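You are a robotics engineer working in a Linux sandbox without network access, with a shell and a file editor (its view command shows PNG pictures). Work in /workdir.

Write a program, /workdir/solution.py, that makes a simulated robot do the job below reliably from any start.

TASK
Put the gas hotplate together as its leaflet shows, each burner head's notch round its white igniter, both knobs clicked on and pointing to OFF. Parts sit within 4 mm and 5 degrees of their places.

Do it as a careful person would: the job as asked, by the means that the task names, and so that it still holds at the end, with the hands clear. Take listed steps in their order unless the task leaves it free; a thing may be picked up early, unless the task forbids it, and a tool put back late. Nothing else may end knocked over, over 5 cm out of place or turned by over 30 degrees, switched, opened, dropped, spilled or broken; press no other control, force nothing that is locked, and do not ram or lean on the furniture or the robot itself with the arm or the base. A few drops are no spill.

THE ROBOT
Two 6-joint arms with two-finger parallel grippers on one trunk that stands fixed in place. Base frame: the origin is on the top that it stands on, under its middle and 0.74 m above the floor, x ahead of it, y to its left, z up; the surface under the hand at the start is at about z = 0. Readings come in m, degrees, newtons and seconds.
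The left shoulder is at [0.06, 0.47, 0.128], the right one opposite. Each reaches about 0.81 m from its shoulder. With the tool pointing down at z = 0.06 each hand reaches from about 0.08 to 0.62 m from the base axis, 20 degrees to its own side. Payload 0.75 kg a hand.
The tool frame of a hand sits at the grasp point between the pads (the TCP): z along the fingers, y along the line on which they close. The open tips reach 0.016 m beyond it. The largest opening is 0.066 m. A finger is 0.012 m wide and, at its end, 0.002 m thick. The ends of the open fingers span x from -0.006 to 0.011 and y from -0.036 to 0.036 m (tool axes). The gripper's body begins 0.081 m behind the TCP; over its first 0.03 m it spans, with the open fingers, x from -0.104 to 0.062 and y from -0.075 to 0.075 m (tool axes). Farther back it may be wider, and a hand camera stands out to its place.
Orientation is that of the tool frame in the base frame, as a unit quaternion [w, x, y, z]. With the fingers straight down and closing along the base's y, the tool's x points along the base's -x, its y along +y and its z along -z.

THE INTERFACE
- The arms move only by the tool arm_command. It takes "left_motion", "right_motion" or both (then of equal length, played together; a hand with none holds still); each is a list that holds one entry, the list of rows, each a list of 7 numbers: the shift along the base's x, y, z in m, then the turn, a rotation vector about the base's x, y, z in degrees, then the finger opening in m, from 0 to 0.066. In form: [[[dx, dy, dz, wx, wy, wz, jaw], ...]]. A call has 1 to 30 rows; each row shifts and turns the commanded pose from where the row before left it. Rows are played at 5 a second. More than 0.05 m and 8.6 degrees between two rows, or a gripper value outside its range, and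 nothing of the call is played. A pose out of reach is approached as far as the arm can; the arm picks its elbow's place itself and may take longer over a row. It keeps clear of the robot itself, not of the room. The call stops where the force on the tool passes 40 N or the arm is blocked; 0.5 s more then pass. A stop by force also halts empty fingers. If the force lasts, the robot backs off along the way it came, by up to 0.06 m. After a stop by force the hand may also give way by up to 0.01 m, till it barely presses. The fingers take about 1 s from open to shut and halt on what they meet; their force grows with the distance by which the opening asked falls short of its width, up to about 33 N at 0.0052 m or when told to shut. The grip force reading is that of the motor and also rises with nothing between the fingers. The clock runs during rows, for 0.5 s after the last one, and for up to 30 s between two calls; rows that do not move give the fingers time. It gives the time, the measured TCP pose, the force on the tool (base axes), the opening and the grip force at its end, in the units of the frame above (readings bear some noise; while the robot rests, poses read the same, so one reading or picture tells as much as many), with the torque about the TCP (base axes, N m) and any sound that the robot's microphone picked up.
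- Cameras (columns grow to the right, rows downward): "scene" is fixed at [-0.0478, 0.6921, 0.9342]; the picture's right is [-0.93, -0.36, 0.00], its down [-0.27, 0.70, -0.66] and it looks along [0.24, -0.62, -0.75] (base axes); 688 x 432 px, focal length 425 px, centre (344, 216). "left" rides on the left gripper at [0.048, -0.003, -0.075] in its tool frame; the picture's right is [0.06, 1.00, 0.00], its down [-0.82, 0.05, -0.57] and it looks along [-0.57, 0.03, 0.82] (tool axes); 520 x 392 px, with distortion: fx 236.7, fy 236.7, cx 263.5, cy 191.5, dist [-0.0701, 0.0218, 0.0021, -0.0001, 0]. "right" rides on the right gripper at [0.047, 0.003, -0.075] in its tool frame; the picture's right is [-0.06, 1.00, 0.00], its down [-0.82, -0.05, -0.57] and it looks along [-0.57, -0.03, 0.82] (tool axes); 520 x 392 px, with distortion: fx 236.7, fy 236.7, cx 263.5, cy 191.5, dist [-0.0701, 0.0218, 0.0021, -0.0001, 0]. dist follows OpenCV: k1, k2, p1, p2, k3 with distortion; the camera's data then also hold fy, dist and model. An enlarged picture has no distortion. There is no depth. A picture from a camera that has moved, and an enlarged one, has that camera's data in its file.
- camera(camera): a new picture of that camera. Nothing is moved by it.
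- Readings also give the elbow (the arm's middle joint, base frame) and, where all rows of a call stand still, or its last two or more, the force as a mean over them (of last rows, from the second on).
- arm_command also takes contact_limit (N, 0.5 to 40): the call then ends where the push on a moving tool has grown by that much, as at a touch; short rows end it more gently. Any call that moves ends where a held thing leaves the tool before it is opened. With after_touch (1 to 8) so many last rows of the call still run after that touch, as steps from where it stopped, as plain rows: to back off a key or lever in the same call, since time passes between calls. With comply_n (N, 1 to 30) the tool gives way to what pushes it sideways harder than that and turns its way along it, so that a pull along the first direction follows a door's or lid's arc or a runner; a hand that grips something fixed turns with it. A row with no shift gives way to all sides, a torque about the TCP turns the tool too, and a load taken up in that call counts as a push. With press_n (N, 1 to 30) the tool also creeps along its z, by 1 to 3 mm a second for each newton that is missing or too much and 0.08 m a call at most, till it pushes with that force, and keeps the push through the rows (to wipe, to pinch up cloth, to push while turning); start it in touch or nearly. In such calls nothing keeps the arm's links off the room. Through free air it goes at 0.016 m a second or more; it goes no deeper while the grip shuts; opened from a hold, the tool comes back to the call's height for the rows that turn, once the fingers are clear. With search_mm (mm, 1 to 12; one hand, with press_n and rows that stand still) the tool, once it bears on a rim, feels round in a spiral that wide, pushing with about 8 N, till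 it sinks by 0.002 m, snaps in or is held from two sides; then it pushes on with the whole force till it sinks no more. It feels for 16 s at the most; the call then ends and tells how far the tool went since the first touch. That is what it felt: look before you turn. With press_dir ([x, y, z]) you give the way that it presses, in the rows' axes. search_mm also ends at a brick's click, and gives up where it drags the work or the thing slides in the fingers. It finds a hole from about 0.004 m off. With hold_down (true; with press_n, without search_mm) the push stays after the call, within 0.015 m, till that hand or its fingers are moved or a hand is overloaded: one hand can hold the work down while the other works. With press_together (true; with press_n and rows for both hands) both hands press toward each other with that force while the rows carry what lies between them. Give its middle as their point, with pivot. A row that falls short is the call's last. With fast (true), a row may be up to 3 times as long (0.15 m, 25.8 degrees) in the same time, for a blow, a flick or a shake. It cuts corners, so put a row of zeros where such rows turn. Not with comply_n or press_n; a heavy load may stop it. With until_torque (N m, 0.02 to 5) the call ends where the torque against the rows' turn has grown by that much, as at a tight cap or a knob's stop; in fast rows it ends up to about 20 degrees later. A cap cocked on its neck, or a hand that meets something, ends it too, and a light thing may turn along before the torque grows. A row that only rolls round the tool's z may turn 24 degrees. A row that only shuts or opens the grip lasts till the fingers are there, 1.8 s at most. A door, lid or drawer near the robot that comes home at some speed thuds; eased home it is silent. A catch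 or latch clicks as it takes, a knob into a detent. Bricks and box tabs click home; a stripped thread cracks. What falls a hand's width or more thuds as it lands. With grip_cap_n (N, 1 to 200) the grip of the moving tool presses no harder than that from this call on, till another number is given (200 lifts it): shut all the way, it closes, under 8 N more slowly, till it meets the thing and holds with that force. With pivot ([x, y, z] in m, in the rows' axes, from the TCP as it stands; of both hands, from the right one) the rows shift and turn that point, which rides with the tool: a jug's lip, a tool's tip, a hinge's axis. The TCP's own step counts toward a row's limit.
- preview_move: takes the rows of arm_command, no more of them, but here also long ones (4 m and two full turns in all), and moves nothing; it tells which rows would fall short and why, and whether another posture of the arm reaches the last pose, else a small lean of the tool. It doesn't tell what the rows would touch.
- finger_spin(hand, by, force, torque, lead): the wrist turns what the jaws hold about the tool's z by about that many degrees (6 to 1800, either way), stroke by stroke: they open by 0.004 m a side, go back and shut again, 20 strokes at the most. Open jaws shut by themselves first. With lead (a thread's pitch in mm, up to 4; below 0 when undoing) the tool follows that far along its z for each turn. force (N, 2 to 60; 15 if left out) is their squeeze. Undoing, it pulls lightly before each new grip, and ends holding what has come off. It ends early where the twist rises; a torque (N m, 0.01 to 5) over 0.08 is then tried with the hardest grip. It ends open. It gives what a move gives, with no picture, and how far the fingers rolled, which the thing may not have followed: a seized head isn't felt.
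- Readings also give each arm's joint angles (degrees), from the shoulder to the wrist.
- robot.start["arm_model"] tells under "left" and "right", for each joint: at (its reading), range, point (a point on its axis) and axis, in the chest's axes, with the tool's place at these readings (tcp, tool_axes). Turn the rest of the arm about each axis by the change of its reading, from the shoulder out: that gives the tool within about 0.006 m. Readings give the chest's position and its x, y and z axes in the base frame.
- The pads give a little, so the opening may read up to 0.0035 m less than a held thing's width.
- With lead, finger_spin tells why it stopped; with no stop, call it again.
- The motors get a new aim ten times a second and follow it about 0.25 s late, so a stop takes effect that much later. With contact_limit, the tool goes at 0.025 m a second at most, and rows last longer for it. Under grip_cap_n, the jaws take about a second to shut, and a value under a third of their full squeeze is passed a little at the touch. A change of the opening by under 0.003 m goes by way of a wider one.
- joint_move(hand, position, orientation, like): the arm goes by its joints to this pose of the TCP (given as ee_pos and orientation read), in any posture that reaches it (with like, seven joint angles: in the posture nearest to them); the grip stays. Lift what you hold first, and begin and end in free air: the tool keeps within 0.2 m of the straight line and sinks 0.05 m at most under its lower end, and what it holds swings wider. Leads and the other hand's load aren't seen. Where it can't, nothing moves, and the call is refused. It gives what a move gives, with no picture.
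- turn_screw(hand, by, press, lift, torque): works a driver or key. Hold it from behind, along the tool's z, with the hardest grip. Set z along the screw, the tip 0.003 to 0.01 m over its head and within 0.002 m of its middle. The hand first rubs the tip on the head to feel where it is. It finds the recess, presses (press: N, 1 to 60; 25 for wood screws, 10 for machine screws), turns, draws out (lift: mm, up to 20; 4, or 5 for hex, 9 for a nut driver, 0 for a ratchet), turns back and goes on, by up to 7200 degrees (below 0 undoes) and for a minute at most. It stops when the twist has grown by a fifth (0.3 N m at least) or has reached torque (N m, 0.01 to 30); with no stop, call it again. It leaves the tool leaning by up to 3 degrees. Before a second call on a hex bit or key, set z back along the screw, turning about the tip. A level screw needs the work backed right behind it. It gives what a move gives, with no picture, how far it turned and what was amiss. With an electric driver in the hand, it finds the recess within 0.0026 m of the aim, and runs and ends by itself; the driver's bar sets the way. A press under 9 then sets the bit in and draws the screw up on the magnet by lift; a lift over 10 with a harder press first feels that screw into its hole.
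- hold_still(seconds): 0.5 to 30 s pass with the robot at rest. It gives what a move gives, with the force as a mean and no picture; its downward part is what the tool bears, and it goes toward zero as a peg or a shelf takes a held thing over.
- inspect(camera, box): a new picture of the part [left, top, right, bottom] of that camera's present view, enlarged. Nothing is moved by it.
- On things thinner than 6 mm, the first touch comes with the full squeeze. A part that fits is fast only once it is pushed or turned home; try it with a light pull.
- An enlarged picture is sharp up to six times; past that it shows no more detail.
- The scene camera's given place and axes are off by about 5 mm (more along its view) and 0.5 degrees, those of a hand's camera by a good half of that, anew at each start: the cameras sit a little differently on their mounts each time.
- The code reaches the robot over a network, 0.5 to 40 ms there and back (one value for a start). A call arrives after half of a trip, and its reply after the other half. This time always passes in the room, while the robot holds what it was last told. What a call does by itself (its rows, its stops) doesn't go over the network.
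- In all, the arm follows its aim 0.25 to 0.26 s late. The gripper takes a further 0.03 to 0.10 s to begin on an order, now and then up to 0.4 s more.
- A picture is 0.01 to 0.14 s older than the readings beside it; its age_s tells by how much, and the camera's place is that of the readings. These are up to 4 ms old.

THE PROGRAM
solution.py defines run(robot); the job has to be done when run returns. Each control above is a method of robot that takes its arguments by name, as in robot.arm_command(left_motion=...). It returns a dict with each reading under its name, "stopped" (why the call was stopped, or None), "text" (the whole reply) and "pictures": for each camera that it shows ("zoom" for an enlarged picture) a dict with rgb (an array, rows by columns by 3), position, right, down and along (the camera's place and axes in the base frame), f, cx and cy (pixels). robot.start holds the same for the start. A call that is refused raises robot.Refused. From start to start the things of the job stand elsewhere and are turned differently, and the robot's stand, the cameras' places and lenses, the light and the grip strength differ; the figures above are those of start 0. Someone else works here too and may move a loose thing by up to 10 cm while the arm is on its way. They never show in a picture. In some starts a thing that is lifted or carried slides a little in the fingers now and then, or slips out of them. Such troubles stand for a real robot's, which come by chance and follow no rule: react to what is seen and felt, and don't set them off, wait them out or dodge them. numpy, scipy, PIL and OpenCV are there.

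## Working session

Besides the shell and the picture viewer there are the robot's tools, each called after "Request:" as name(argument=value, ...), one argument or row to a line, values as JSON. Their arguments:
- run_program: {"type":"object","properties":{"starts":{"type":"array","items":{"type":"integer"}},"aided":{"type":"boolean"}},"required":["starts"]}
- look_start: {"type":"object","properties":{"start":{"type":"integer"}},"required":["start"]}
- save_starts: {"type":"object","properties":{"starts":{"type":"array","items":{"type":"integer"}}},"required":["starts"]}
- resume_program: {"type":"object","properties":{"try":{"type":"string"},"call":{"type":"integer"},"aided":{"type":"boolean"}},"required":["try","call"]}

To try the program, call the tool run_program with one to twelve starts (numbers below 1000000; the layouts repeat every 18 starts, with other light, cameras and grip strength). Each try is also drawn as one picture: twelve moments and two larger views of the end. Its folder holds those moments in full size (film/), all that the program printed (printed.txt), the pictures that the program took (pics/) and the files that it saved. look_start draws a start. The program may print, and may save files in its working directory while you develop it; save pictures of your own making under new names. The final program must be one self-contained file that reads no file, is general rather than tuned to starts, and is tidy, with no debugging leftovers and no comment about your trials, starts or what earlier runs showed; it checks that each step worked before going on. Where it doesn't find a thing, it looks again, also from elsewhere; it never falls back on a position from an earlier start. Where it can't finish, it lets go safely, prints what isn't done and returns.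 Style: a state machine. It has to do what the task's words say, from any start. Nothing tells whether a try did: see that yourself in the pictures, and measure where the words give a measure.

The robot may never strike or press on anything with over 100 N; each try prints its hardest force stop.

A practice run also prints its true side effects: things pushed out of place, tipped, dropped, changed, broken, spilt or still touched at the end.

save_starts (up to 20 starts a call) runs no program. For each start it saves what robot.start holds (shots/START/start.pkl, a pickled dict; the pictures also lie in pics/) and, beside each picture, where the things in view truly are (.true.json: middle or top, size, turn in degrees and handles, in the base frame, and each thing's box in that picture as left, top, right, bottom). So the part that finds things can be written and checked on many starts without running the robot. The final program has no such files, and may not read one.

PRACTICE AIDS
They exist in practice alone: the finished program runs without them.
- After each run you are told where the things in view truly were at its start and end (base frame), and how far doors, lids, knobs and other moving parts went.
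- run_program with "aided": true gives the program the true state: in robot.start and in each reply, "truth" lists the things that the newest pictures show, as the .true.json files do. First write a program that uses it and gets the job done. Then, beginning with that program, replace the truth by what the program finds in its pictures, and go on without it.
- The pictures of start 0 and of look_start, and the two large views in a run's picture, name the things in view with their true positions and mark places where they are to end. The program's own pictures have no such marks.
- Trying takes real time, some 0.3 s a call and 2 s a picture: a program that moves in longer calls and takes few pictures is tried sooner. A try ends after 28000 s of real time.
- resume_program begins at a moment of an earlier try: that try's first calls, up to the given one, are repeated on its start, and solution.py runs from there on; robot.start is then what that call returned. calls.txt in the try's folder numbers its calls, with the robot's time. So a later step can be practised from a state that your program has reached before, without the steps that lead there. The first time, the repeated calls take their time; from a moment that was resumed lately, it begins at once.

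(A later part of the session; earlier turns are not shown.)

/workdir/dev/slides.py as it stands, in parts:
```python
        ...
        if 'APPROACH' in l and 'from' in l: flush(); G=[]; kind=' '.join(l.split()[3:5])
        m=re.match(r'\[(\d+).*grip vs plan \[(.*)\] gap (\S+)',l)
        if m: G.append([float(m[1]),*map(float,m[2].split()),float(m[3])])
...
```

```bash
cd /workdir; cat src/i_plan.py src/j_states.py
```

```text
# --------------------------------------------------------------------------
# Choosing who takes which part where, and by which hold
# --------------------------------------------------------------------------

CRAMPED = 100    # cost of a hold at which a finger may brush something


@dataclass(eq=False)
class Errand:
    part: Part
    arm: Arm
    hold: Hold
    tool: np.ndarray      # the tool's pose in the part's frame
    target: np.ndarray    # the part's pose at the end
    burner: int           # 0 if the part is only put down for the next hand
    cost: float
    misses: int = 0       # times that the part has not gone in
    setbacks: int = 0
    fast: bool = False    # whether a knob has withstood a pull

    def gap_fits(self):
        """Whether the shut fingers are as far apart as the part is wide."""
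        return max(self.hold.width - 6, 0.6) < self.arm.gap < self.hold.width + 5

    def clicked(self):
        heard = any(sound in self.arm.sounds for sound in ("snap", "click"))
        return self.part.kind is KNOB and bool(self.burner) and (heard or self.fast)

    def askew(self):
        """Degrees by which the part has tipped in the fingers."""
        return tilt_of(self.tool @ self.arm.grip)

    def goal(self):
        """The tool's pose at the end; a part that has tipped far is left to right itself."""
        return self.target @ (inv(self.arm.grip) if self.askew() < 15 else self.tool)

    def has_worsened(self, bench):
        """Whether the hold is much harder to take, as the part now lies, than was reckoned."""
        now = awkwardness(bench, self.arm, self.part, self.hold, self.part.frame @ self.tool)
        return now > self.cost + CRAMPED / 2 and not self.clicked()


def awkwardness(bench, arm, part, hold, tool):
    """How cramped the arm and the open hand are at a pose; infinite if it is impossible."""
    if norm(tool[:2, 3] - arm.shoulder[:2]) > 760:
        return np.inf
    room = arm.room(tool)
    if room < 5 or arm.room(raised(tool, 70)) < 2.5:
        return np.inf
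    points = apply(tool, hand_points(hold.opening))
    clear = bench.clearance(points, part)
    if foot_clearance(tool, hold.opening) < 40:
        clear = min(clear, foot_clearance(arm.chain.forward(arm.posture(tool))[0], hold.opening))
    if clear < -3 or points[:, 2].min() < min(part.frame[2, 3], 0) + 1:
        return np.inf
    slope = np.degrees(np.arcsin(tool[2, 1]))
    mishaps = sum(norm(between(tool, mishap)) < 12 for mishap in bench.mishaps)
    return (10 / min(room, 25) + (10 / (min(clear, 25) + 2) if clear > 1 else CRAMPED + 1 - clear)
            + abs(arm.posture(tool)[5]) / 600 + (slope / 15) ** 2
            + 1.5 * mishaps + CRAMPED * (mishaps // 2))


def plan_errand(bench, arm, part, target, burner, leans):
    """The easiest way for an arm to take a part to a pose, or None."""
    kind, errands = part.kind, []
    period = kind.period if burner or kind is GRATE else 0
    for lean in leans:
        for hold in kind.holds:
            angles = np.arange(0, 360, hold.step)
            taking, leaving = (
                np.array([awkwardness(bench, arm, part, hold, frame @ hold.tool(angle, lean))
                          for angle in angles]) for frame in (part.frame, target))
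            if kind is HEAD and burner:    # the camera has to see the notch
                leaving += np.where(np.abs(wrap(angles)) > 50, np.inf, np.abs(wrap(angles)) / 200)
            costs = taking[:, None] + leaving + abs(lean) / 20 + hold.cost
            if period:
                costs[(angles[:, None] - angles) % period > 0] = np.inf
            first, last = np.unravel_index(costs.argmin(), costs.shape)
            errands.append(Errand(part, arm, hold, hold.tool(angles[first], lean),
                                  target @ pose(rot=turn(z=angles[last] - angles[first])),
                                  burner, costs.min()))
    return easiest(errands)


def easiest(errands):
    return min((errand for errand in errands if errand and np.isfinite(errand.cost)),
               key=lambda errand: errand.cost, default=None)


def plan_seating(bench, part, burners):
    return easiest(plan_errand(bench, arm, part, bench.seat(part.kind, burner), burner, (0,))
                   for burner in burners for arm in bench.arms)


def first_roomy(errands):
    """The first errand that leaves the fingers room, or else the easiest of them all."""
    best = None
    for errand in errands:
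        best = easiest([best, errand])
        if best and best.cost < CRAMPED:
            break
    return best


def free_spots(bench, part, arms):
    """The four roomiest places on the worktop that these arms all reach."""
    outline = np.vstack([part.kind.shape.edges[::3, :3], [(0, 0, 5)]])
    outline = np.vstack([outline * (scale, scale, 0.5) for scale in (1.05, 0.6)])
    grain = 1 if len(arms) > 1 else 3
    rated = []
    for at in block(range(84, 480, 6 * grain), range(-480, 481, 10 * grain), (0,)):
        spot = pose(at, bench.plate[:3, :3])
        stretch = max(norm(at[:2] - arm.shoulder[:2]) for arm in arms)
        stretch -= norm(part.kind.holds[0].at[:2])
        away = norm(at - part.frame[:3, 3])
        if 230 < stretch < 560 and away > 30:
            clear = bench.clearance(apply(spot, outline), part)
            if clear > 8:
                rated.append((min(clear, 45) - max(stretch - 490, 0) / 6 - away / 500, spot))
    chosen = []
    for _, spot in sorted(rated, key=lambda entry: -entry[0]):
        if len(chosen) < 4 and all(norm(spot[:2, 3] - other[:2, 3]) > 22 for other in chosen):
            chosen.append(spot)
    return chosen


def plan_moving(bench, part, burners=()):
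    """An errand that puts a part on the worktop, from where it can be taken to these burners."""
    arms, lying = bench.nearest_arms(part.frame[:3, 3]), part.frame
    spots = free_spots(bench, part, arms if burners else arms[:1])

    def by_way_of(spot, arm, leans):
        errand = plan_errand(bench, arm, part, spot, 0, leans)
        if errand and burners:
            part.frame = errand.target
            onward = plan_seating(bench, part, burners)
            part.frame = lying
            errand.cost += onward.cost if onward else np.inf
        return errand

    return first_roomy(easiest(by_way_of(spot, arm, leans) for spot in spots)
                       for arm in arms for leans in ((0,), (10, -10, 20, -20), (30, -30, 40, -40)))


def neighbours(bench, frame, radius):
    """The parts within a radius of a pose, the uppermost first."""
    near = [part for part in bench.parts
            if norm(part.frame[:2, 3] - frame[:2, 3]) < radius + 0.7 * part.kind.radius]
    return sorted(near, key=lambda part: -part.frame[2, 3] - part.kind.height)


def options(bench, kind, burners):
    """Errands that help to get parts of a kind onto these burners, the most direct first."""
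    later = LEAFLET_ORDER[LEAFLET_ORDER.index(kind) + 1:]
    for burner in burners:
        for part in neighbours(bench, bench.seat(kind, burner), 0.8 * kind.radius):
            if part.kind in later and part.frame[2, 3] > PLATE_HEIGHT / 2:
                yield plan_moving(bench, part)
                return
    loose = [part for part in bench.parts if part.kind is kind and not part.burner]
    loose = [part for part in loose if not part.lies_flat] or loose
    yield easiest(plan_seating(bench, part, burners) for part in loose)
    yield easiest(plan_moving(bench, part, burners) for part in loose)
    for part in loose:
        if not part.lies_flat:
            yield plan_moving(bench, part)
        for place in (part.frame, bench.plate @ pose((-200, 0, 0))):
            for other in neighbours(bench, place, kind.radius + 60):
                if other is not part and not other.burner:
                    yield plan_moving(bench, other)


# --------------------------------------------------------------------------
# The state machine
# --------------------------------------------------------------------------

# Where a hand looks for parts from: angle and radius round its shoulder, height and pitch.
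STATIONS = [(0, 170, 240, 5), (0, 310, 240, 5), (8, 420, 240, 12), (35, 300, 240, 5),
            (60, 180, 240, 8), (85, 230, 240, 12)]
MORE_STATIONS = [(-25, 220, 240, 5), (30, 430, 240, 5), (-10, 480, 220, 10), (75, 380, 240, 5),
                 (50, 440, 240, 5), (15, 520, 200, 10), (0, 170, 240, -20), (60, 170, 240, -20)]
BURNERS = {1: "left", -1: "right"}
MOST_ERRANDS = 60
MOST_SETBACKS = 25


class State(Enum):
    LOCATE = auto()
    CALIBRATE = auto()
    SURVEY = auto()
    CHOOSE = auto()
    APPROACH = auto()
    GRASP = auto()
    CARRY = auto()
    PUT_DOWN = auto()
    ALIGN = auto()
    INSERT = auto()
    CLICK = auto()
    WITHDRAW = auto()
    RELEASE = auto()
    VERIFY = auto()
    CHECK = auto()
    RECOVER = auto()
    SET_ASIDE = auto()
    FINISH = auto()
    DONE = auto()


class Assembly:
    """Each state is the method of its name, which returns the next state or raises Trouble."""

    def __init__(self, robot):
        self.bench = Bench(robot)
        self.errand = None
        self.calibrated = False
        self.checked = False      # whether all that is seated has been looked over
        self.shaken = False       # whether something may have fallen on the hotplate since
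        self.errands = self.setbacks = self.vain_surveys = 0

    def run(self):
        state = State.LOCATE
        while state is not State.DONE:
            try:
                state = getattr(self, state.name.lower())()
            except Exception as trouble:    # whatever it is, the hands have to end safe
                print(f"{state.name}: {trouble}")
                self.setbacks += 1
                state = State.RECOVER if self.setbacks < MOST_SETBACKS + 4 else State.FINISH

    def locate(self):
        """Finds the hotplate and the leaflet's board."""
        bench = self.bench
        self.calibrated = False
        for arm in bench.arms:
            bench.park(arm)
        if not any(bench.find_plate(look) for look in bench.lookouts()):
            self.vain_surveys += 1
            return State.LOCATE if self.vain_surveys < 2 else State.FINISH
        if not any(bench.find_leaflet(look) for look in bench.lookouts()):
            print("No leaflet's board is to be seen behind the hotplate.")
        return State.CALIBRATE

    def calibrate(self):
        """Learns the errors of the arms and cameras from views of the hotplate."""
        bench = self.bench
        sightings = [bench.sight_plate(arm) for arm in bench.arms]
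        if min(map(len, sightings)) < 3 or bench.calibrate(sum(sightings, [])) > 3:
            raise Trouble("the hands' cameras do not agree on the hotplate")
        bench.correct_scene_camera()
        bench.find_leaflet(bench.scene)
        self.calibrated = True
        return State.SURVEY

    def survey(self):
        """Looks for the lacking parts: where they are likely, all round, and on the hotplate."""
        bench = self.bench
        bench.follow_hints()
        for stations in (STATIONS, MORE_STATIONS):
            for arm in bench.arms:
                bench.sweep(arm, stations)
            bench.follow_hints()
        bench.hints = [(kind, apply(bench.plate, (x, burner * 110, 0)))
                       for kind in bench.lacking()[:1] for burner in BURNERS for x in (10, -110)]
        bench.follow_hints()
        self.vain_surveys += bool(bench.lacking())
        return State.CHOOSE

    def choose(self):
        """Picks the next errand for the leaflet's first unfinished step."""
        bench = self.bench
        self.errand = None
        if self.errands >= MOST_ERRANDS or self.setbacks >= MOST_SETBACKS:
            return State.FINISH
        if bench.plate_has_moved():
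            return State.LOCATE
        undone = self.undone()
        if not undone:
            return State.FINISH if self.checked else State.CHECK
        if self.shaken and all(part.burner or part.lies_flat for part in bench.parts):
            return State.CHECK
        kind = undone[0][0]
        burners = [burner for other, burner in undone if other is kind]
        self.errand = first_roomy(options(bench, kind, burners))
        if not self.errand:
            return State.SURVEY if bench.lacking() and self.vain_surveys < 3 else State.FINISH
        self.errands += 1
        self.checked = False
        self.errand.arm.sounds = ""
        return State.APPROACH

    def approach(self):
        """Comes down over the part, measuring it anew at each height."""
        bench, errand = self.bench, self.errand
        arm, part, kind = errand.arm, errand.part, errand.part.kind
        flat, part.burner = part.lies_flat, 0
        fingers = apply(part.frame @ errand.tool, hand_points(errand.hold.width))
        top = apply(part.frame, np.vstack(kind.shape.hulls))[:, 2].max() - fingers[:, 2].min()
        top = min(top, 25)
        bench.call_on(arm)
        if foot_clearance(part.frame @ errand.tool, arm.OPEN) < 25:
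            arm.jaw = errand.hold.opening
        bench.travel(arm, raised(part.frame @ errand.tool, 70))
        for height, reach in ((70, 20), (top + 22, 5), (top + 5, 3)):
            if height < top + 10:
                arm.set_jaw(errand.hold.opening)
            arm.approach(raised(part.frame @ errand.tool, height), within=height / 15)
            view = arm.look(around(kind, part.frame, reach + 5))
            fit = measure(view, kind, part.frame, reach, LYING if flat else LOOSE, reach > 10)
            if fit.support < (0.55 if flat else 0.45):
                raise Trouble(f"the {kind.name} is not where it was")
            flat = flat and tilt_of(fit.frame) < 5
            part.frame = levelled(fit.frame) if flat else fit.frame
            if reach > 10 and errand.has_worsened(bench):
                return State.CHOOSE
        return State.GRASP

    def grasp(self):
        """Lowers the fingers round the part, shuts them and lifts it a little."""
        errand = self.errand
        arm, part = errand.arm, errand.part
        goal = part.frame @ errand.tool
        arm.settle(goal, 0.6)
        arm.lower(goal, push=4, steer_to=0)
        if -arm.miss(goal)[2] > (3 if part.lies_flat else 6):
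            raise Trouble(f"the fingers do not get round the {part.kind.name}")
        arm.set_jaw(errand.hold.width + 4)
        arm.set_jaw(0)
        if not errand.gap_fits():
            raise Trouble(f"the fingers have missed the {part.kind.name}")
        arm.grip = inv(arm.tool) @ part.frame
        if errand.clicked():
            return State.CLICK
        arm.rise(25)
        self.look_at_load(most_askew=12 if errand.burner else 30)
        return State.CARRY

    def carry(self):
        errand = self.errand
        self.bench.travel(errand.arm, errand.goal(), errand.part)
        if not errand.gap_fits():
            raise Trouble(f"the {errand.part.kind.name} has left the fingers")
        return State.ALIGN if errand.burner else State.PUT_DOWN

    def put_down(self):
        """Lowers the part till the worktop bears it."""
        errand = self.errand
        arm, kind = errand.arm, errand.part.kind
        measure_load(arm, kind)
        goal = errand.goal()
        hanging = -apply(goal @ arm.grip, np.vstack(kind.shape.hulls))[:, 2].min()
        arm.approach(raised(goal, max(hanging, 0) + 10), within=1.5)
        arm.lower(raised(goal, -10), push=4, steer_to=15)
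        return State.RELEASE

    def align(self):
        """Lines the part up just over its place, by views that show both."""
        errand = self.errand
        arm, kind = errand.arm, errand.part.kind
        depth = kind.entry - kind.seat[1]
        for height in (None, depth + 14, depth + 4):
            if height:
                arm.approach(raised(errand.goal(), height), within=1)
            views = [arm.look(), self.look_at_load(most_askew=12)]
            for view in views:
                view.hide(kind.shape.hulls, arm.tool @ arm.grip, margin=1)
            if not self.bench.take_bearings(arm, views):
                raise Trouble("the hotplate is not where it was")
        arm.settle(errand.goal(), kind.play / 2)
        return State.INSERT

    def insert(self):
        """Lowers the part; where it catches, it is shifted a little each way till it sinks."""
        errand = self.errand
        arm, kind = errand.arm, errand.part.kind
        size = 0.9 + 0.4 * errand.misses
        shifts = [turn(z=angle + 45 * errand.misses) @ (size, 0, 0) for angle in (0, 90, 180, 270)]
        for count, shift in enumerate([np.zeros(3)] * 2 + shifts):
            goal = pose(shift) @ errand.goal()
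            if count:
                arm.settle(goal, 0.3, nudges=3)
            arm.lower(raised(goal, -4), push=5, steer_to=kind.guided - kind.seat[1] + 4)
            if -arm.miss(goal)[2] < (7 if kind is KNOB else 2):
                return State.CLICK if kind is KNOB else State.RELEASE
        return State.WITHDRAW

    def click(self):
        """Pushes the knob home and sets it to OFF. If no click is heard, a light pull tells."""
        errand = self.errand
        arm = errand.arm
        for push in (8, 18):
            if push < 10 or not errand.clicked():
                arm.lower(raised(errand.goal(), -6), push)
        if not errand.clicked():
            try:
                arm.rise(5, pull=8)
                return State.WITHDRAW
            except Stuck:
                errand.fast = True
        for _ in range(5):
            twist = arm.miss(errand.goal())[5]
            if abs(twist) > 1:
                arm.move(moved(arm.tool, np.array([0, 0, 0, 0, 0, twist])))
        return State.RELEASE

    def withdraw(self):
        """Lifts a part that has not gone in, to line it up anew."""
        errand = self.errand
        errand.arm.rise(20)
        errand.misses += 1
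        if errand.misses > 2:
            raise Trouble(f"the {errand.part.kind.name} does not go in")
        return State.ALIGN

    def release(self):
        errand = self.errand
        arm = errand.arm
        if arm.grip is not None:
            errand.part.frame, arm.grip = levelled(arm.tool @ arm.grip), None
            arm.set_jaw(errand.hold.width + 5)
        arm.set_jaw(errand.hold.opening)
        arm.rise(30)
        return State.VERIFY

    def verify(self):
        """Looks whether the part has stayed where it was put."""
        bench, errand = self.bench, self.errand
        arm, part, kind = errand.arm, errand.part, errand.part.kind
        arm.jaw = arm.OPEN
        arm.move(arm.drawn_in(raised(arm.tool, 25), np.inf))
        if errand.burner:
            view = arm.look(box=AHEAD)
            view.hide(kind.shape.hulls, errand.target, margin=4)
            bench.take_bearings(arm, [view])
        view = arm.look(around(kind, errand.target, 12))
        fit = measure_tipped(view, kind, errand.target, 10, errand.target)
        if fit.support < 0.6:
            errand.fast, arm.sounds = False, ""
            raise Trouble(f"the {kind.name} has not stayed where it was put")
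        part.frame = fit.frame
        if errand.burner and in_place(kind, part.frame, errand.target):
            part.burner = errand.burner
        elif errand.clicked() and errand.misses < 3:
            errand.misses += 1
            return State.APPROACH
        elif errand.clicked():
            part.burner = errand.burner
        return State.CHOOSE

    def check(self):
        """Looks over all that is seated; what is out of place counts as lost and is done again."""
        bench = self.bench
        for burner, side in BURNERS.items():
            for part in bench.misplaced(burner):
                print(f"The {side} {part.kind.name} does not sit right.")
                if part.kind is not KNOB:    # a knob is fast, and is not forced off
                    bench.forget(part, part.frame[:3, 3])
        self.checked, self.shaken = True, False
        return State.CHOOSE

    def recover(self):
        """After a setback: sets down what is held, or clears the hand and looks for the part."""
        bench, errand = self.bench, self.errand
        if not self.calibrated:
            return State.LOCATE if self.setbacks < MOST_SETBACKS else State.FINISH
        if not errand:
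            return State.CHOOSE
        arm, part = errand.arm, errand.part
        errand.setbacks += 1
        if errand.clicked() and errand.setbacks < 3:
            return State.RELEASE
        if arm.grip is not None:
            arm.set_jaw(0)
        held = arm.grip is not None and errand.gap_fits()
        bench.mishaps.append((errand.target if held else part.frame) @ errand.tool)
        if held and errand.setbacks == 1:
            return State.SET_ASIDE
        place = (part.frame if arm.grip is None else arm.tool @ arm.grip)[:3, 3]
        self.shaken |= PLATE.solid(*apply(inv(bench.plate), np.r_[place[:2], 0])) < part.kind.radius
        if held and errand.setbacks == 2:
            arm.let_down()
        arm.grip, self.errand = None, None
        bench.forget(part, place)
        arm.set_jaw(max(arm.jaw, errand.hold.opening))
        arm.rise(25)
        return State.SURVEY

    def set_aside(self):
        """Gives up the errand, to put the part on the worktop and take it anew."""
        bench, errand = self.bench, self.errand
        arm, part = errand.arm, errand.part
        spots = [levelled(part.frame)] if part.lies_flat else [
            spot @ pose(rot=turn(z=yaw))
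            for spot in free_spots(bench, part, [arm]) for yaw in range(0, 360, 45)]
        errand.target = min(spots, key=lambda spot: awkwardness(
            bench, arm, part, errand.hold, spot @ errand.tool))
        errand.burner = 0
        arm.rise(12)
        return State.CARRY

    def finish(self):
        """Lets go of anything still held, takes the hands aside and tells what is not done."""
        for arm in self.bench.arms:
            for step in (arm.let_down, arm.let_go, lambda: self.bench.park(arm)):
                try:
                    step()
                except Exception as trouble:    # the remaining steps are still worth taking
                    print(f"FINISH, {arm.side} hand: {trouble}")
        for kind, burner in self.undone():
            print(f"Not done: the {BURNERS[burner]} {kind.name}.")
        return State.DONE

    def undone(self):
        """The (kind, burner) still to be seated, in the leaflet's order."""
        return [(kind, burner) for kind in LEAFLET_ORDER for burner in BURNERS
                if not self.bench.seated(kind, burner)]

    def look_at_load(self, most_askew):
        """Measures how the part sits in the hand, and gives the view of it."""
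        errand, kind = self.errand, self.errand.part.kind
        view = measure_load(errand.arm, kind)
        if not view or errand.askew() > most_askew:
            raise Trouble(f"the {kind.name} does not sit right in the hand")
        return view


def run(robot):
    Assembly(robot).run()
```

```bash
cd /workdir; cat dev/x_hold.py; cat dev/spy.py; cat dev/ed.py; cat dev/ev.sh dev/p.sh; cat dev/plan_test.py
```

```text
def run(robot):
    A=Assembly(robot); b=A.bench; A.locate(); A.calibrate()
    b.lacking=lambda: [GRATE] if sum(p.kind is GRATE for p in b.parts)<2 else []
    arm=b.arms[1]; b.sweep(arm,STATIONS)
    s=2**-.5
    H=dict(A=[Hold((0,45,31.8),y,36,48,90) for y in(0,180)],
           B=[Hold((0,46.8,26.5),y,39,52,90) for y in(0,180)],
           C=[Hold((85*s,85*s,12),y,20,34,90) for y in(-45,135)],
           D=[Hold((86*s,86*s,17),y,18.5,32,90) for y in(-45,135)],
           E=[Hold((x,63,18.3),y,6.5,20,90) for x,y in((14.5,0),(-14.5,180))],
           F=[Hold((0,34,30),y,5.8,18,90) for y in(90,-90)])
    def cap(n):
        r=robot.arm_command(right_motion=[[[0,0,0,0,0,0,arm.jaw/1000]]*10],grip_cap_n=n); arm._take(r); return r['right_gripper_force']
    def state():
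        return between(inv(A.errand.tool),arm.grip).round(1) if measure_load(arm,GRATE) else np.full(6,99)
    for name,holds in H.items():
        GRATE.holds=holds
        part=max((p for p in b.parts if p.kind is GRATE),key=lambda p:p.frame[0,3])
        _,hold,tool=min(((awkwardness(b,arm,part,h,part.frame@h.tool(a,0)),h,h.tool(a,0)) for h in holds for a in(0,90,180,270)),key=lambda x:x[0])
        A.errand=Errand(part,arm,hold,tool,levelled(part.frame),0,5)
        try:
            A.approach(); A.grasp()
            print('##',name,'lift',state(),arm.gap)
            t=arm.tool
            for k in range(2): arm.move(raised(t,60),moved(raised(t,40),np.array([-30,30,0,0,0,30])),t,speed=40)
            print('##',name,'shaken',state(),arm.gap)
            for n in (24,20,17,14,12,10,8,6):
                f=cap(n); arm.move(raised(t,25),t); d=state()
                print('##',name,n,f,d,arm.gap)
                if norm(d[3:])>9: break
            cap(200); A.put_down()
        except Trouble as x: print('##',name,x)
        arm.grip=None; arm.set_jaw(hold.opening); cap(200); arm.rise(40)
        b.forget(part,part.frame[:3,3]); b.follow_hints()

# ---- development only ----
import pickle, time, traceback
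class Spy:
    def __init__(s, robot):
        s._r = robot; s.start = robot.start; s.Refused = robot.Refused; s.log = []; s.notes = []; s.truth = robot.start.get('truth'); s.t = 0
    def __getattr__(s, name):
        def call(**k):
            r = getattr(s._r, name)(**k)
            e = {a: b for a, b in r.items() if a not in ('pictures', 'text')}
            e.update(n=len(s.log) + 1, call=name, args=k, tag=None, pics={c: {a: b for a, b in p.items() if a != 'rgb'} for c, p in r.get('pictures', {}).items()})
            s.log.append(e); s.t = r.get('time', s.t)
            if r.get('truth') and e['pics']: s.truth = r['truth']
            odd = {a: b for a, b in r.items() if a not in s.start and 'mean force' not in a and 'allow' not in a and 'times;' not in a and a not in ('truth', 'taken')}
            if odd: say('REPLY', odd)
            return r
        return call
SPY = None
def say(*a):
    print(f'[{len(SPY.log)} {SPY.t:.0f}s]', *[np.round(x, 2) if isinstance(x, (np.ndarray, float)) else x for x in a])
def note(what, **k):
    SPY.notes.append(dict(what=what, n=len(SPY.log), **k))
def vec(F): return between(np.eye(4), F)
def hook(owner, name, after):
    f = getattr(owner, name) if not isinstance(owner, dict) else owner[name]
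    def g(*a, **k):
        r = f(*a, **k); after(r, *a, **k); return r
    g.__name__ = name
    if isinstance(owner, dict): owner[name] = g
    else: setattr(owner, name, g)
def _looked(v, arm, *a, **k):
    v.n = len(SPY.log); SPY.log[-1].update(frame=v.frame, tool=arm.tool, gap=arm.gap, side=arm.side, joints=arm.joints)
def _scened(v, b, *a, **k):
    v.n = len(SPY.log); SPY.log[-1].update(frame=v.frame)
def true_of(kind, F):
    T = [t for t in SPY.truth or [] if kind.name in t['name']]
    if not T: return ''
    c = apply(F, (0, 0, kind.height / 2)); t = min(T, key=lambda t: norm(np.array(t['centre']) * 1000 - c))
    return f"| truth off {np.round(c - np.array(t['centre']) * 1000, 1)} yaw {wrap(yaw_of(F) - t['yaw'] - 90, kind.period) if kind.period else 0:.1f} tilt {t['tilt']}"
def _measured(fit, view, kind, guess, reach, spread, turned=False):
    note('measure', view=view.n, frame=view.frame, kind=kind.name, guess=guess, reach=reach, spread=spread, turned=turned, out=fit.frame, support=fit.support)
    if QUIET: return
    if not turned or fit.support > .45: say('  meas', kind.name, 'sup', fit.support, fit.count, 'at', fit.frame[:3, 3].round(1), f'yaw {yaw_of(fit.frame):.1f} tilt {tilt_of(fit.frame):.1f} d', between(guess, fit.frame).round(1), true_of(kind, fit.frame))
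def _moved(r, arm, *goals, **k):
    note('move', side=arm.side, err=between(goals[-1], arm.tool), joints=arm.joints, want=arm.posture(goals[-1]), lag=arm.lag, force=arm.force, k=k, at=arm.tool[:3, 3])
hook(Arm, 'look', _looked); hook(Bench, 'scene', _scened); hook(globals(), 'measure', _measured); hook(Arm, 'move', _moved)
hook(Bench, 'calibrate', lambda r, b, s: say('calib', len(s), 'miss', r, 'plate', vec(b.plate), *[(a.offsets.round(1), between(a.given_mount, a.mount).round(1)) for a in b.arms]))
hook(Bench, 'find_leaflet', lambda r, b, look: (note('leaflet', plate=b.plate, leaflet=b.leaflet), say('leaflet', None if b.leaflet is None else (apply(b.leaflet, (96, 0, 0)).round(), round(yaw_of(b.leaflet) - 90)))))
def _wrap_state(name):
    f = getattr(Assembly, name)
    def g(self):
        e = self.errand
        say(name.upper(), *((e.part.kind.name, e.arm.side, 'burner', e.burner, 'from', e.part.frame[:3, 3].round(), 'to', e.target[:3, 3].round(), f'cost {e.cost:.2f} lean {180 - tilt_of(e.tool):.0f} yaws {yaw_of(e.part.frame @ e.tool):.0f} {yaw_of(e.target @ e.tool):.0f}') if name == 'approach' else ()))
        note('state', name=name, kind=e and e.part.kind.name)
        try: r = f(self)
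        except Trouble: raise
        except Exception:
            print(traceback.format_exc()); raise
        if name == 'verify': say('  off target', between(e.target, e.part.frame).round(1), 'seated', e.part.burner)
        if name in ('align', 'insert', 'click', 'put_down') and e.arm.grip is not None: say('  miss', e.arm.miss(e.target @ inv(e.arm.grip)), 'gap', e.arm.gap)
        return r
    setattr(Assembly, name, g)
for _s in State:
    if _s is not State.DONE: _wrap_state(_s.name.lower())
hook(Assembly, 'look_at_load', lambda r, a, **k: say('    grip vs plan', between(inv(a.errand.tool), a.errand.arm.grip).round(1), 'gap', a.errand.arm.gap))
_tb = Bench.take_bearings
FITS = []
hook(Fit, '__init__', lambda r, f, *a, **k: FITS.append(f))
def _take_bearings(b, arm, views, *a, **k):
    t = arm.tool; FITS.clear(); r = _tb(b, arm, views, *a, **k); f = max(FITS, key=lambda f: f.support)
    for view in views: note('bearings', view=view.n, frame=view.frame, out=f.frame, plate=b.plate, parts=[(p.kind.name, p.frame) for p in b.parts if p.burner], hidden=np.packbits(view.hidden), ok=r)
    say('  bearings', r, 'sup', f.support, f.count, between(t, arm.tool)); return r
Bench.take_bearings = _take_bearings
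def _trace(name):
    f = getattr(Arm, name)
    def g(arm, *a, **k):
        n = len(SPY.notes); t = arm.tool; f0 = arm.force[2]
        try: return f(arm, *a, **k)
        finally:
            M = [m for m in SPY.notes[n:] if m['what'] == 'move']
            z0 = a[0][2, 3] if name == 'lower' else t[2, 3]
            if M: say(' ', name, f'{t[2, 3] - z0:.1f}/{f0:.0f}', ' '.join(f"{m['at'][2] - z0:.1f}/{m['force'][2]:.0f}" for m in M), 'stray', max(norm(m['at'][:2] - t[:2, 3]) for m in M))
    setattr(Arm, name, g)
_trace('lower'); _trace('rise')
QUIET = []
def _quiet(owner, name, tell):
    f = owner[name] if isinstance(owner, dict) else getattr(owner, name)
    def g(*a, **k):
        QUIET.append(1); n = len(SPY.notes); t = time.process_time()
        try: r = f(*a, **k)
        finally: QUIET.pop()
        tell(r, [m for m in SPY.notes[n:] if m['what'] == 'measure'], time.process_time() - t, *a, **k); return r
    if isinstance(owner, dict): owner[name] = g
    else: setattr(owner, name, g)
_quiet(globals(), 'measure_load', lambda r, M, t, arm, kind: say('  load', kind.name, bool(r), 'sup', M[0]['support'], max(m['support'] for m in M), len(M), 'at', (arm.tool @ arm.grip)[:3, 3].round(1), 'd', between(M[0]['guess'], arm.tool @ arm.grip).round(1), true_of(kind, arm.tool @ arm.grip)))
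_quiet(Bench, 'spot_askew', lambda r, M, t, b, arm, kind, near: say('  askew', kind.name, 'near', np.round(near), len(M), 'best', max([m['support'] for m in M] + [0.0]), f'cpu {t:.0f}'))
hook(Bench, 'add', lambda r, b, kind, F: say('  ADD', kind.name, F[:3, 3].round(1), f'tilt {tilt_of(F):.0f}', true_of(kind, F)))
_phm = Bench.plate_has_moved
def _plate_has_moved(b):
    FITS.clear(); r = _phm(b); f = FITS[-1]
    say('  plate moved', r, 'sup', f.support, f.count, between(b.plate, f.frame)); return r
Bench.plate_has_moved = _plate_has_moved
_run = run
def run(robot):
    global SPY
    np.set_printoptions(suppress=True, linewidth=200, legacy='1.25')
    SPY = Spy(robot); t = time.time()
    try: _run(SPY)
    except Exception: print(traceback.format_exc())
    finally:
        pickle.dump(SPY.log, open('log.pkl', 'wb')); pickle.dump(SPY.notes, open('notes.pkl', 'wb'))
        print(f'real {time.time() - t:.0f} s, cpu {time.process_time():.0f} s, pictures', sum(bool(e['pics']) for e in SPY.log)); print('.' + ' ' * 2500 + '.')
def sub(path, old, new):
    path='/workdir/'+path; s=open(path).read(); assert s.count(old)==1,(path,s.count(old),old); open(path,'w').write(s.replace(old,new))
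def span(path, first, until, new):
    """replace from `first` up to (not including) `until` (None: the end)"""
    path='/workdir/'+path; s=open(path).read(); assert s.count(first)==1,(path,s.count(first),first); i=s.index(first); j=len(s) if until is None else s.index(until,i+1); open(path,'w').write(s[:i]+new+s[j:])
#!/bin/bash
# ev.sh NNN : the program's own prints per start
for d in /workdir/runs/$1_start*; do echo "== $(basename $d)"; awk '{ if (match($0,/^\[[0-9]+/)) n=substr($0,2,RLENGTH-1)+0; else if (length($0)<400) print n": "$0 }' $d/printed.txt | sed 's/; the commanded pose.*//' | cut -c1-130 | head -${2:-14}; done
#!/bin/bash
# p.sh run from to : compact print of calls from..to
awk -v a=${2:-0} -v b=${3:-99999} '{ if (match($0,/^\[[0-9]+/)) n=substr($0,2,RLENGTH-1)+0; if (n>=a && n<=b) print }' /workdir/runs/$1/printed.txt | sed -E 's/ [0-9]+s\]/]/; s/ +/ /g; s/\[ /[/g; s/ \]/]/g; s/burner (head|cap)/\1/; s/drip //; s/truth off/T/' | cut -c1-${W:-210}
from core import *
import sys,time
KIND={'drip pan':PAN,'burner head':HEAD,'burner cap':CAP,'small grate':GRATE,'red knob':KNOB}
def things(s):
    T={}
    for c in('scene','left','right'):
        for t in json.load(open(f'../shots/{s}/pics/000_{c}.true.json'))['things']: T[(t['name'],*t['centre'])]=t
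    return list(T.values())
def setup(s):
    class R: start=pickle.load(open(f'../shots/{s}/start.pkl','rb'))
    A=Assembly(R); b=A.bench
    for t in things(s):
        F=pose((t['centre'][0]*1000,t['centre'][1]*1000,0),turn(z=t['yaw']+90))
        if 'gas' in t['name']: b.plate=F@pose((21.5,0,62))
        elif 'leaf' in t['name']: b.leaflet=F@pose((-96.5,0,0))
        elif t['name'] in KIND: b.parts.append(Part(KIND[t['name']],F))
    return A,b
def move(arm,*g,**k): arm.joints=arm.route(g)[-1]; arm.last=g
Arm.move=move
Bench.plate_has_moved=lambda b: False
if __name__=='__main__':
  for s in map(int,sys.argv[1:]):
    A,b=setup(s); t=time.time(); out=[]
    try:
      for a in b.arms: b.park(a)
      while A.choose() is State.APPROACH:
        e=A.errand; a=e.arm
        for o in b.arms:
            if o is not a: b.park(o)
        a.gap=66; b.travel(a,raised(e.part.frame@e.tool,70)); a.move(raised(e.part.frame@e.tool,25)); a.grip=inv(e.tool); a.gap=e.hold.width
        b.travel(a,e.target@e.tool,e.part); z=(a.tool@a.grip)[2,3]; n=len(a.last); a.grip=None; a.gap=66; a.move(raised(e.target@e.tool,55))
        e.part.frame=e.target; e.part.burner=e.burner
        out.append(f"{e.part.kind.name.split()[-1][0]}{a.side[0].upper()}{e.burner or tuple(map(int,e.target[:2,3]))} c{e.cost:.1f} z{z:.0f}{'v'*(n>1)}"+(f' lean{180-tilt_of(e.tool):.0f}' if tilt_of(e.tool)<179 else ''))
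    except Trouble as x: out.append('TROUBLE '+str(x))
    print(s,len(b.parts),sum(bool(p.burner) for p in b.parts),f'{time.time()-t:.0f}s',' | '.join(out))
```

```bash
cd /workdir; grep -h '^##' runs/016_start3/printed.txt runs/016_start5/printed.txt | grep -E '## [BCD] ' | cut -c1-120; grep -h 'grip vs plan' runs/015_start*/printed.txt | awk '{print}' | sed -E 's/.*grip vs plan//' | python3 -c "
import sys,re,numpy as np
R=[list(map(float,re.findall(r'-?\d+\.?\d*',l))) for l in sys.stdin]
R=np.array([r for r in R if len(r)==7])
for lo,hi in((0,4),(4,8),(8,14),(33,40),(40,48)):
    m=R[(R[:,6]>=lo)&(R[:,6]<hi)]
    print(lo,hi,len(m),np.percentile(m[:,2],[2,10,50,90,98]).round(1))
"
```

```text
## B lift [-1.1  0.3 -2.2  0.  -0.5  0.2] 38.1
## B shaken [-1.1  0.3 -2.2  0.  -0.6  0.2] 38.1
## B 24 30.6 [-1.1  0.3 -2.2 -0.  -0.5  0.2] 38.1
## B 20 18.2 [-1.1  0.3 -2.2  0.  -0.6  0.2] 38.199999999999996
## B 17 18.4 [-1.1  0.3 -2.2  0.  -0.6  0.2] 38.199999999999996
## B 14 14.7 [-1.1  0.3 -2.2  0.  -0.6  0.2] 38.1
## B 12 12.5 [-1.1  0.3 -2.2  0.  -0.6  0.2] 38.1
## B 10 12.0 [-1.1  0.3 -2.2 -0.  -0.6  0.2] 38.1
## B 8 9.4 [-1.1  0.2 -2.1  0.1 -0.6  0.2] 38.199999999999996
## B 6 6.4 [-1.3 -2.   2.   3.8 -0.5  0.2] 39.300000000000004
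## C lift [-1.   1.6 -4.6 -3.1  0.3  0.1] 18.1
## C shaken [-0.8  1.6 -4.8 -3.3  0.6 -0. ] 17.7
## C 24 29.9 [-0.6  1.7 -5.1 -3.5  0.7 -0.1] 17.7
## C 20 18.2 [-0.6  1.6 -4.8 -3.3  0.8 -0.1] 17.9
## C 17 18.6 [-0.5  1.6 -4.8 -3.3  0.9 -0.1] 17.9
## C 14 15.0 [-0.2  1.6 -4.3 -3.1  1.2 -0.3] 18.0
## C 12 13.9 [-0.9  0.6  1.1  0.4  0.9  0.2] 18.700000000000003
## C 10 10.4 [-0.7  0.2  2.7  1.5  1.1  0.2] 19.0
## C 8 10.5 [-0.7  0.1  3.1  1.8  1.1  0.1] 19.099999999999998
## C 6 7.7 [-0.4 -1.9  9.4  6.5  1.4  0.1] 20.7
## D lift [-0.8 -0.2 -2.1 -0.3  0.3  0.1] 17.8
## D shaken [-0.8 -0.1 -2.3 -0.4  0.3  0.1] 17.8
## D 24 29.8 [-0.8 -0.1 -2.3 -0.4  0.4  0.1] 17.4
## D 20 18.2 [-0.7 -0.1 -2.3 -0.4  0.4  0. ] 17.9
## D 17 18.1 [-0.7 -0.1 -2.2 -0.3  0.4  0. ] 17.9
## D 14 16.6 [-0.5 -1.6  4.6  3.6  0.4 -0.2] 18.700000000000003
## D 12 14.2 [-0.7 -2.9  8.2  6.   0.2 -0. ] 19.3
## D 10 10.2 [-0.5 -5.1 14.4  9.2  0.3 -0.1] 20.2
## B lift [ 0.4  0.2 -2.3 -0.2 -0.   0. ] 38.0
## B shaken [ 0.4  0.2 -2.3 -0.2 -0.   0. ] 38.0
## B 24 20.4 [ 0.4  0.2 -2.3 -0.2 -0.   0. ] 38.0
## B 20 20.4 [ 0.4  0.2 -2.4 -0.3 -0.   0. ] 38.0
## B 17 16.4 [ 0.4  0.2 -2.4 -0.2 -0.   0. ] 38.199999999999996
## B 14 13.5 [ 0.4  0.2 -2.4 -0.3 -0.   0. ] 38.199999999999996
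## B 12 13.7 [ 0.4  0.2 -2.4 -0.2 -0.   0. ] 38.199999999999996
## B 10 9.6 [ 0.4  0.2 -2.4 -0.2 -0.   0. ] 38.3
## B 8 10.3 [ 0.4  0.2 -2.3 -0.3 -0.   0. ] 38.3
## B 6 7.3 [ 0.6 -1.6  1.1  2.8  0.  -0.1] 39.199999999999996
## C lift [ 0.3  1.3 -7.9 -3.6  1.6 -0.9] 17.8
## C shaken [ 0.5  1.4 -8.4 -4.   1.8 -0.9] 17.8
## C 24 20.5 [ 0.4  1.4 -8.4 -4.   1.8 -0.9] 17.9
## C 20 20.8 [ 0.5  1.4 -8.4 -3.9  1.9 -0.9] 17.9
## C 17 16.6 [ 0.6  1.3 -8.2 -3.9  2.  -0.9] 17.9
## C 14 13.6 [ 0.8  1.3 -7.8 -3.6  2.2 -1. ] 17.8
## C 12 13.3 [ 0.7  1.3 -7.8 -3.6  2.2 -1. ] 17.8
## C 10 11.2 [ 1.3  0.7 -4.6 -1.7  2.6 -1.3] 18.9
## C 8 7.9 [ 1.9 -2.7 10.4  7.5  3.1 -1. ] 21.1
## C 6 8.1 [ 2.  -2.8 10.7  7.7  3.1 -1. ] 21.1
## D lift [-0.9 -0.6 -1.9  0.2 -0.1 -0.1] 17.7
## D shaken [-1.  -0.4 -2.3 -0.1 -0.  -0.1] 17.8
## D 24 20.4 [-0.9 -0.4 -2.3 -0.1  0.  -0.1] 17.8
## D 20 20.2 [-0.9 -0.4 -2.2 -0.   0.  -0.1] 17.8
## D 17 16.3 [-0.8 -0.4 -2.1  0.   0.1 -0.2] 18.2
## D 14 15.6 [-0.7 -2.2  4.5  4.   0.  -0.2] 19.0
## D 12 13.1 [-0.7 -2.2  4.8  4.2  0.  -0.2] 19.099999999999998
## D 10 10.2 [-0.8 -4.7 11.5  8.4 -0.  -0.1] 20.1
## D 8 6.3 [-1.4 -4.5 12.3  7.7 -0.5  0.2] 19.7
## D stopped in row 5 (right hand): the held thing left the tool; the commanded pose is now the measured one
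0 4 67 [-0.3 -0.2  0.2  0.8  0.9]
4 8 80 [-6.4 -0.2  1.   6.2  7.8]
8 14 56 [-1.4 -1.3 -0.6  0.1  5.3]
33 40 79 [-1.6 -1.2 -0.8  0.2  2.3]
40 48 65 [-3.  -1.6 -0.1  0.5  1.1]
```

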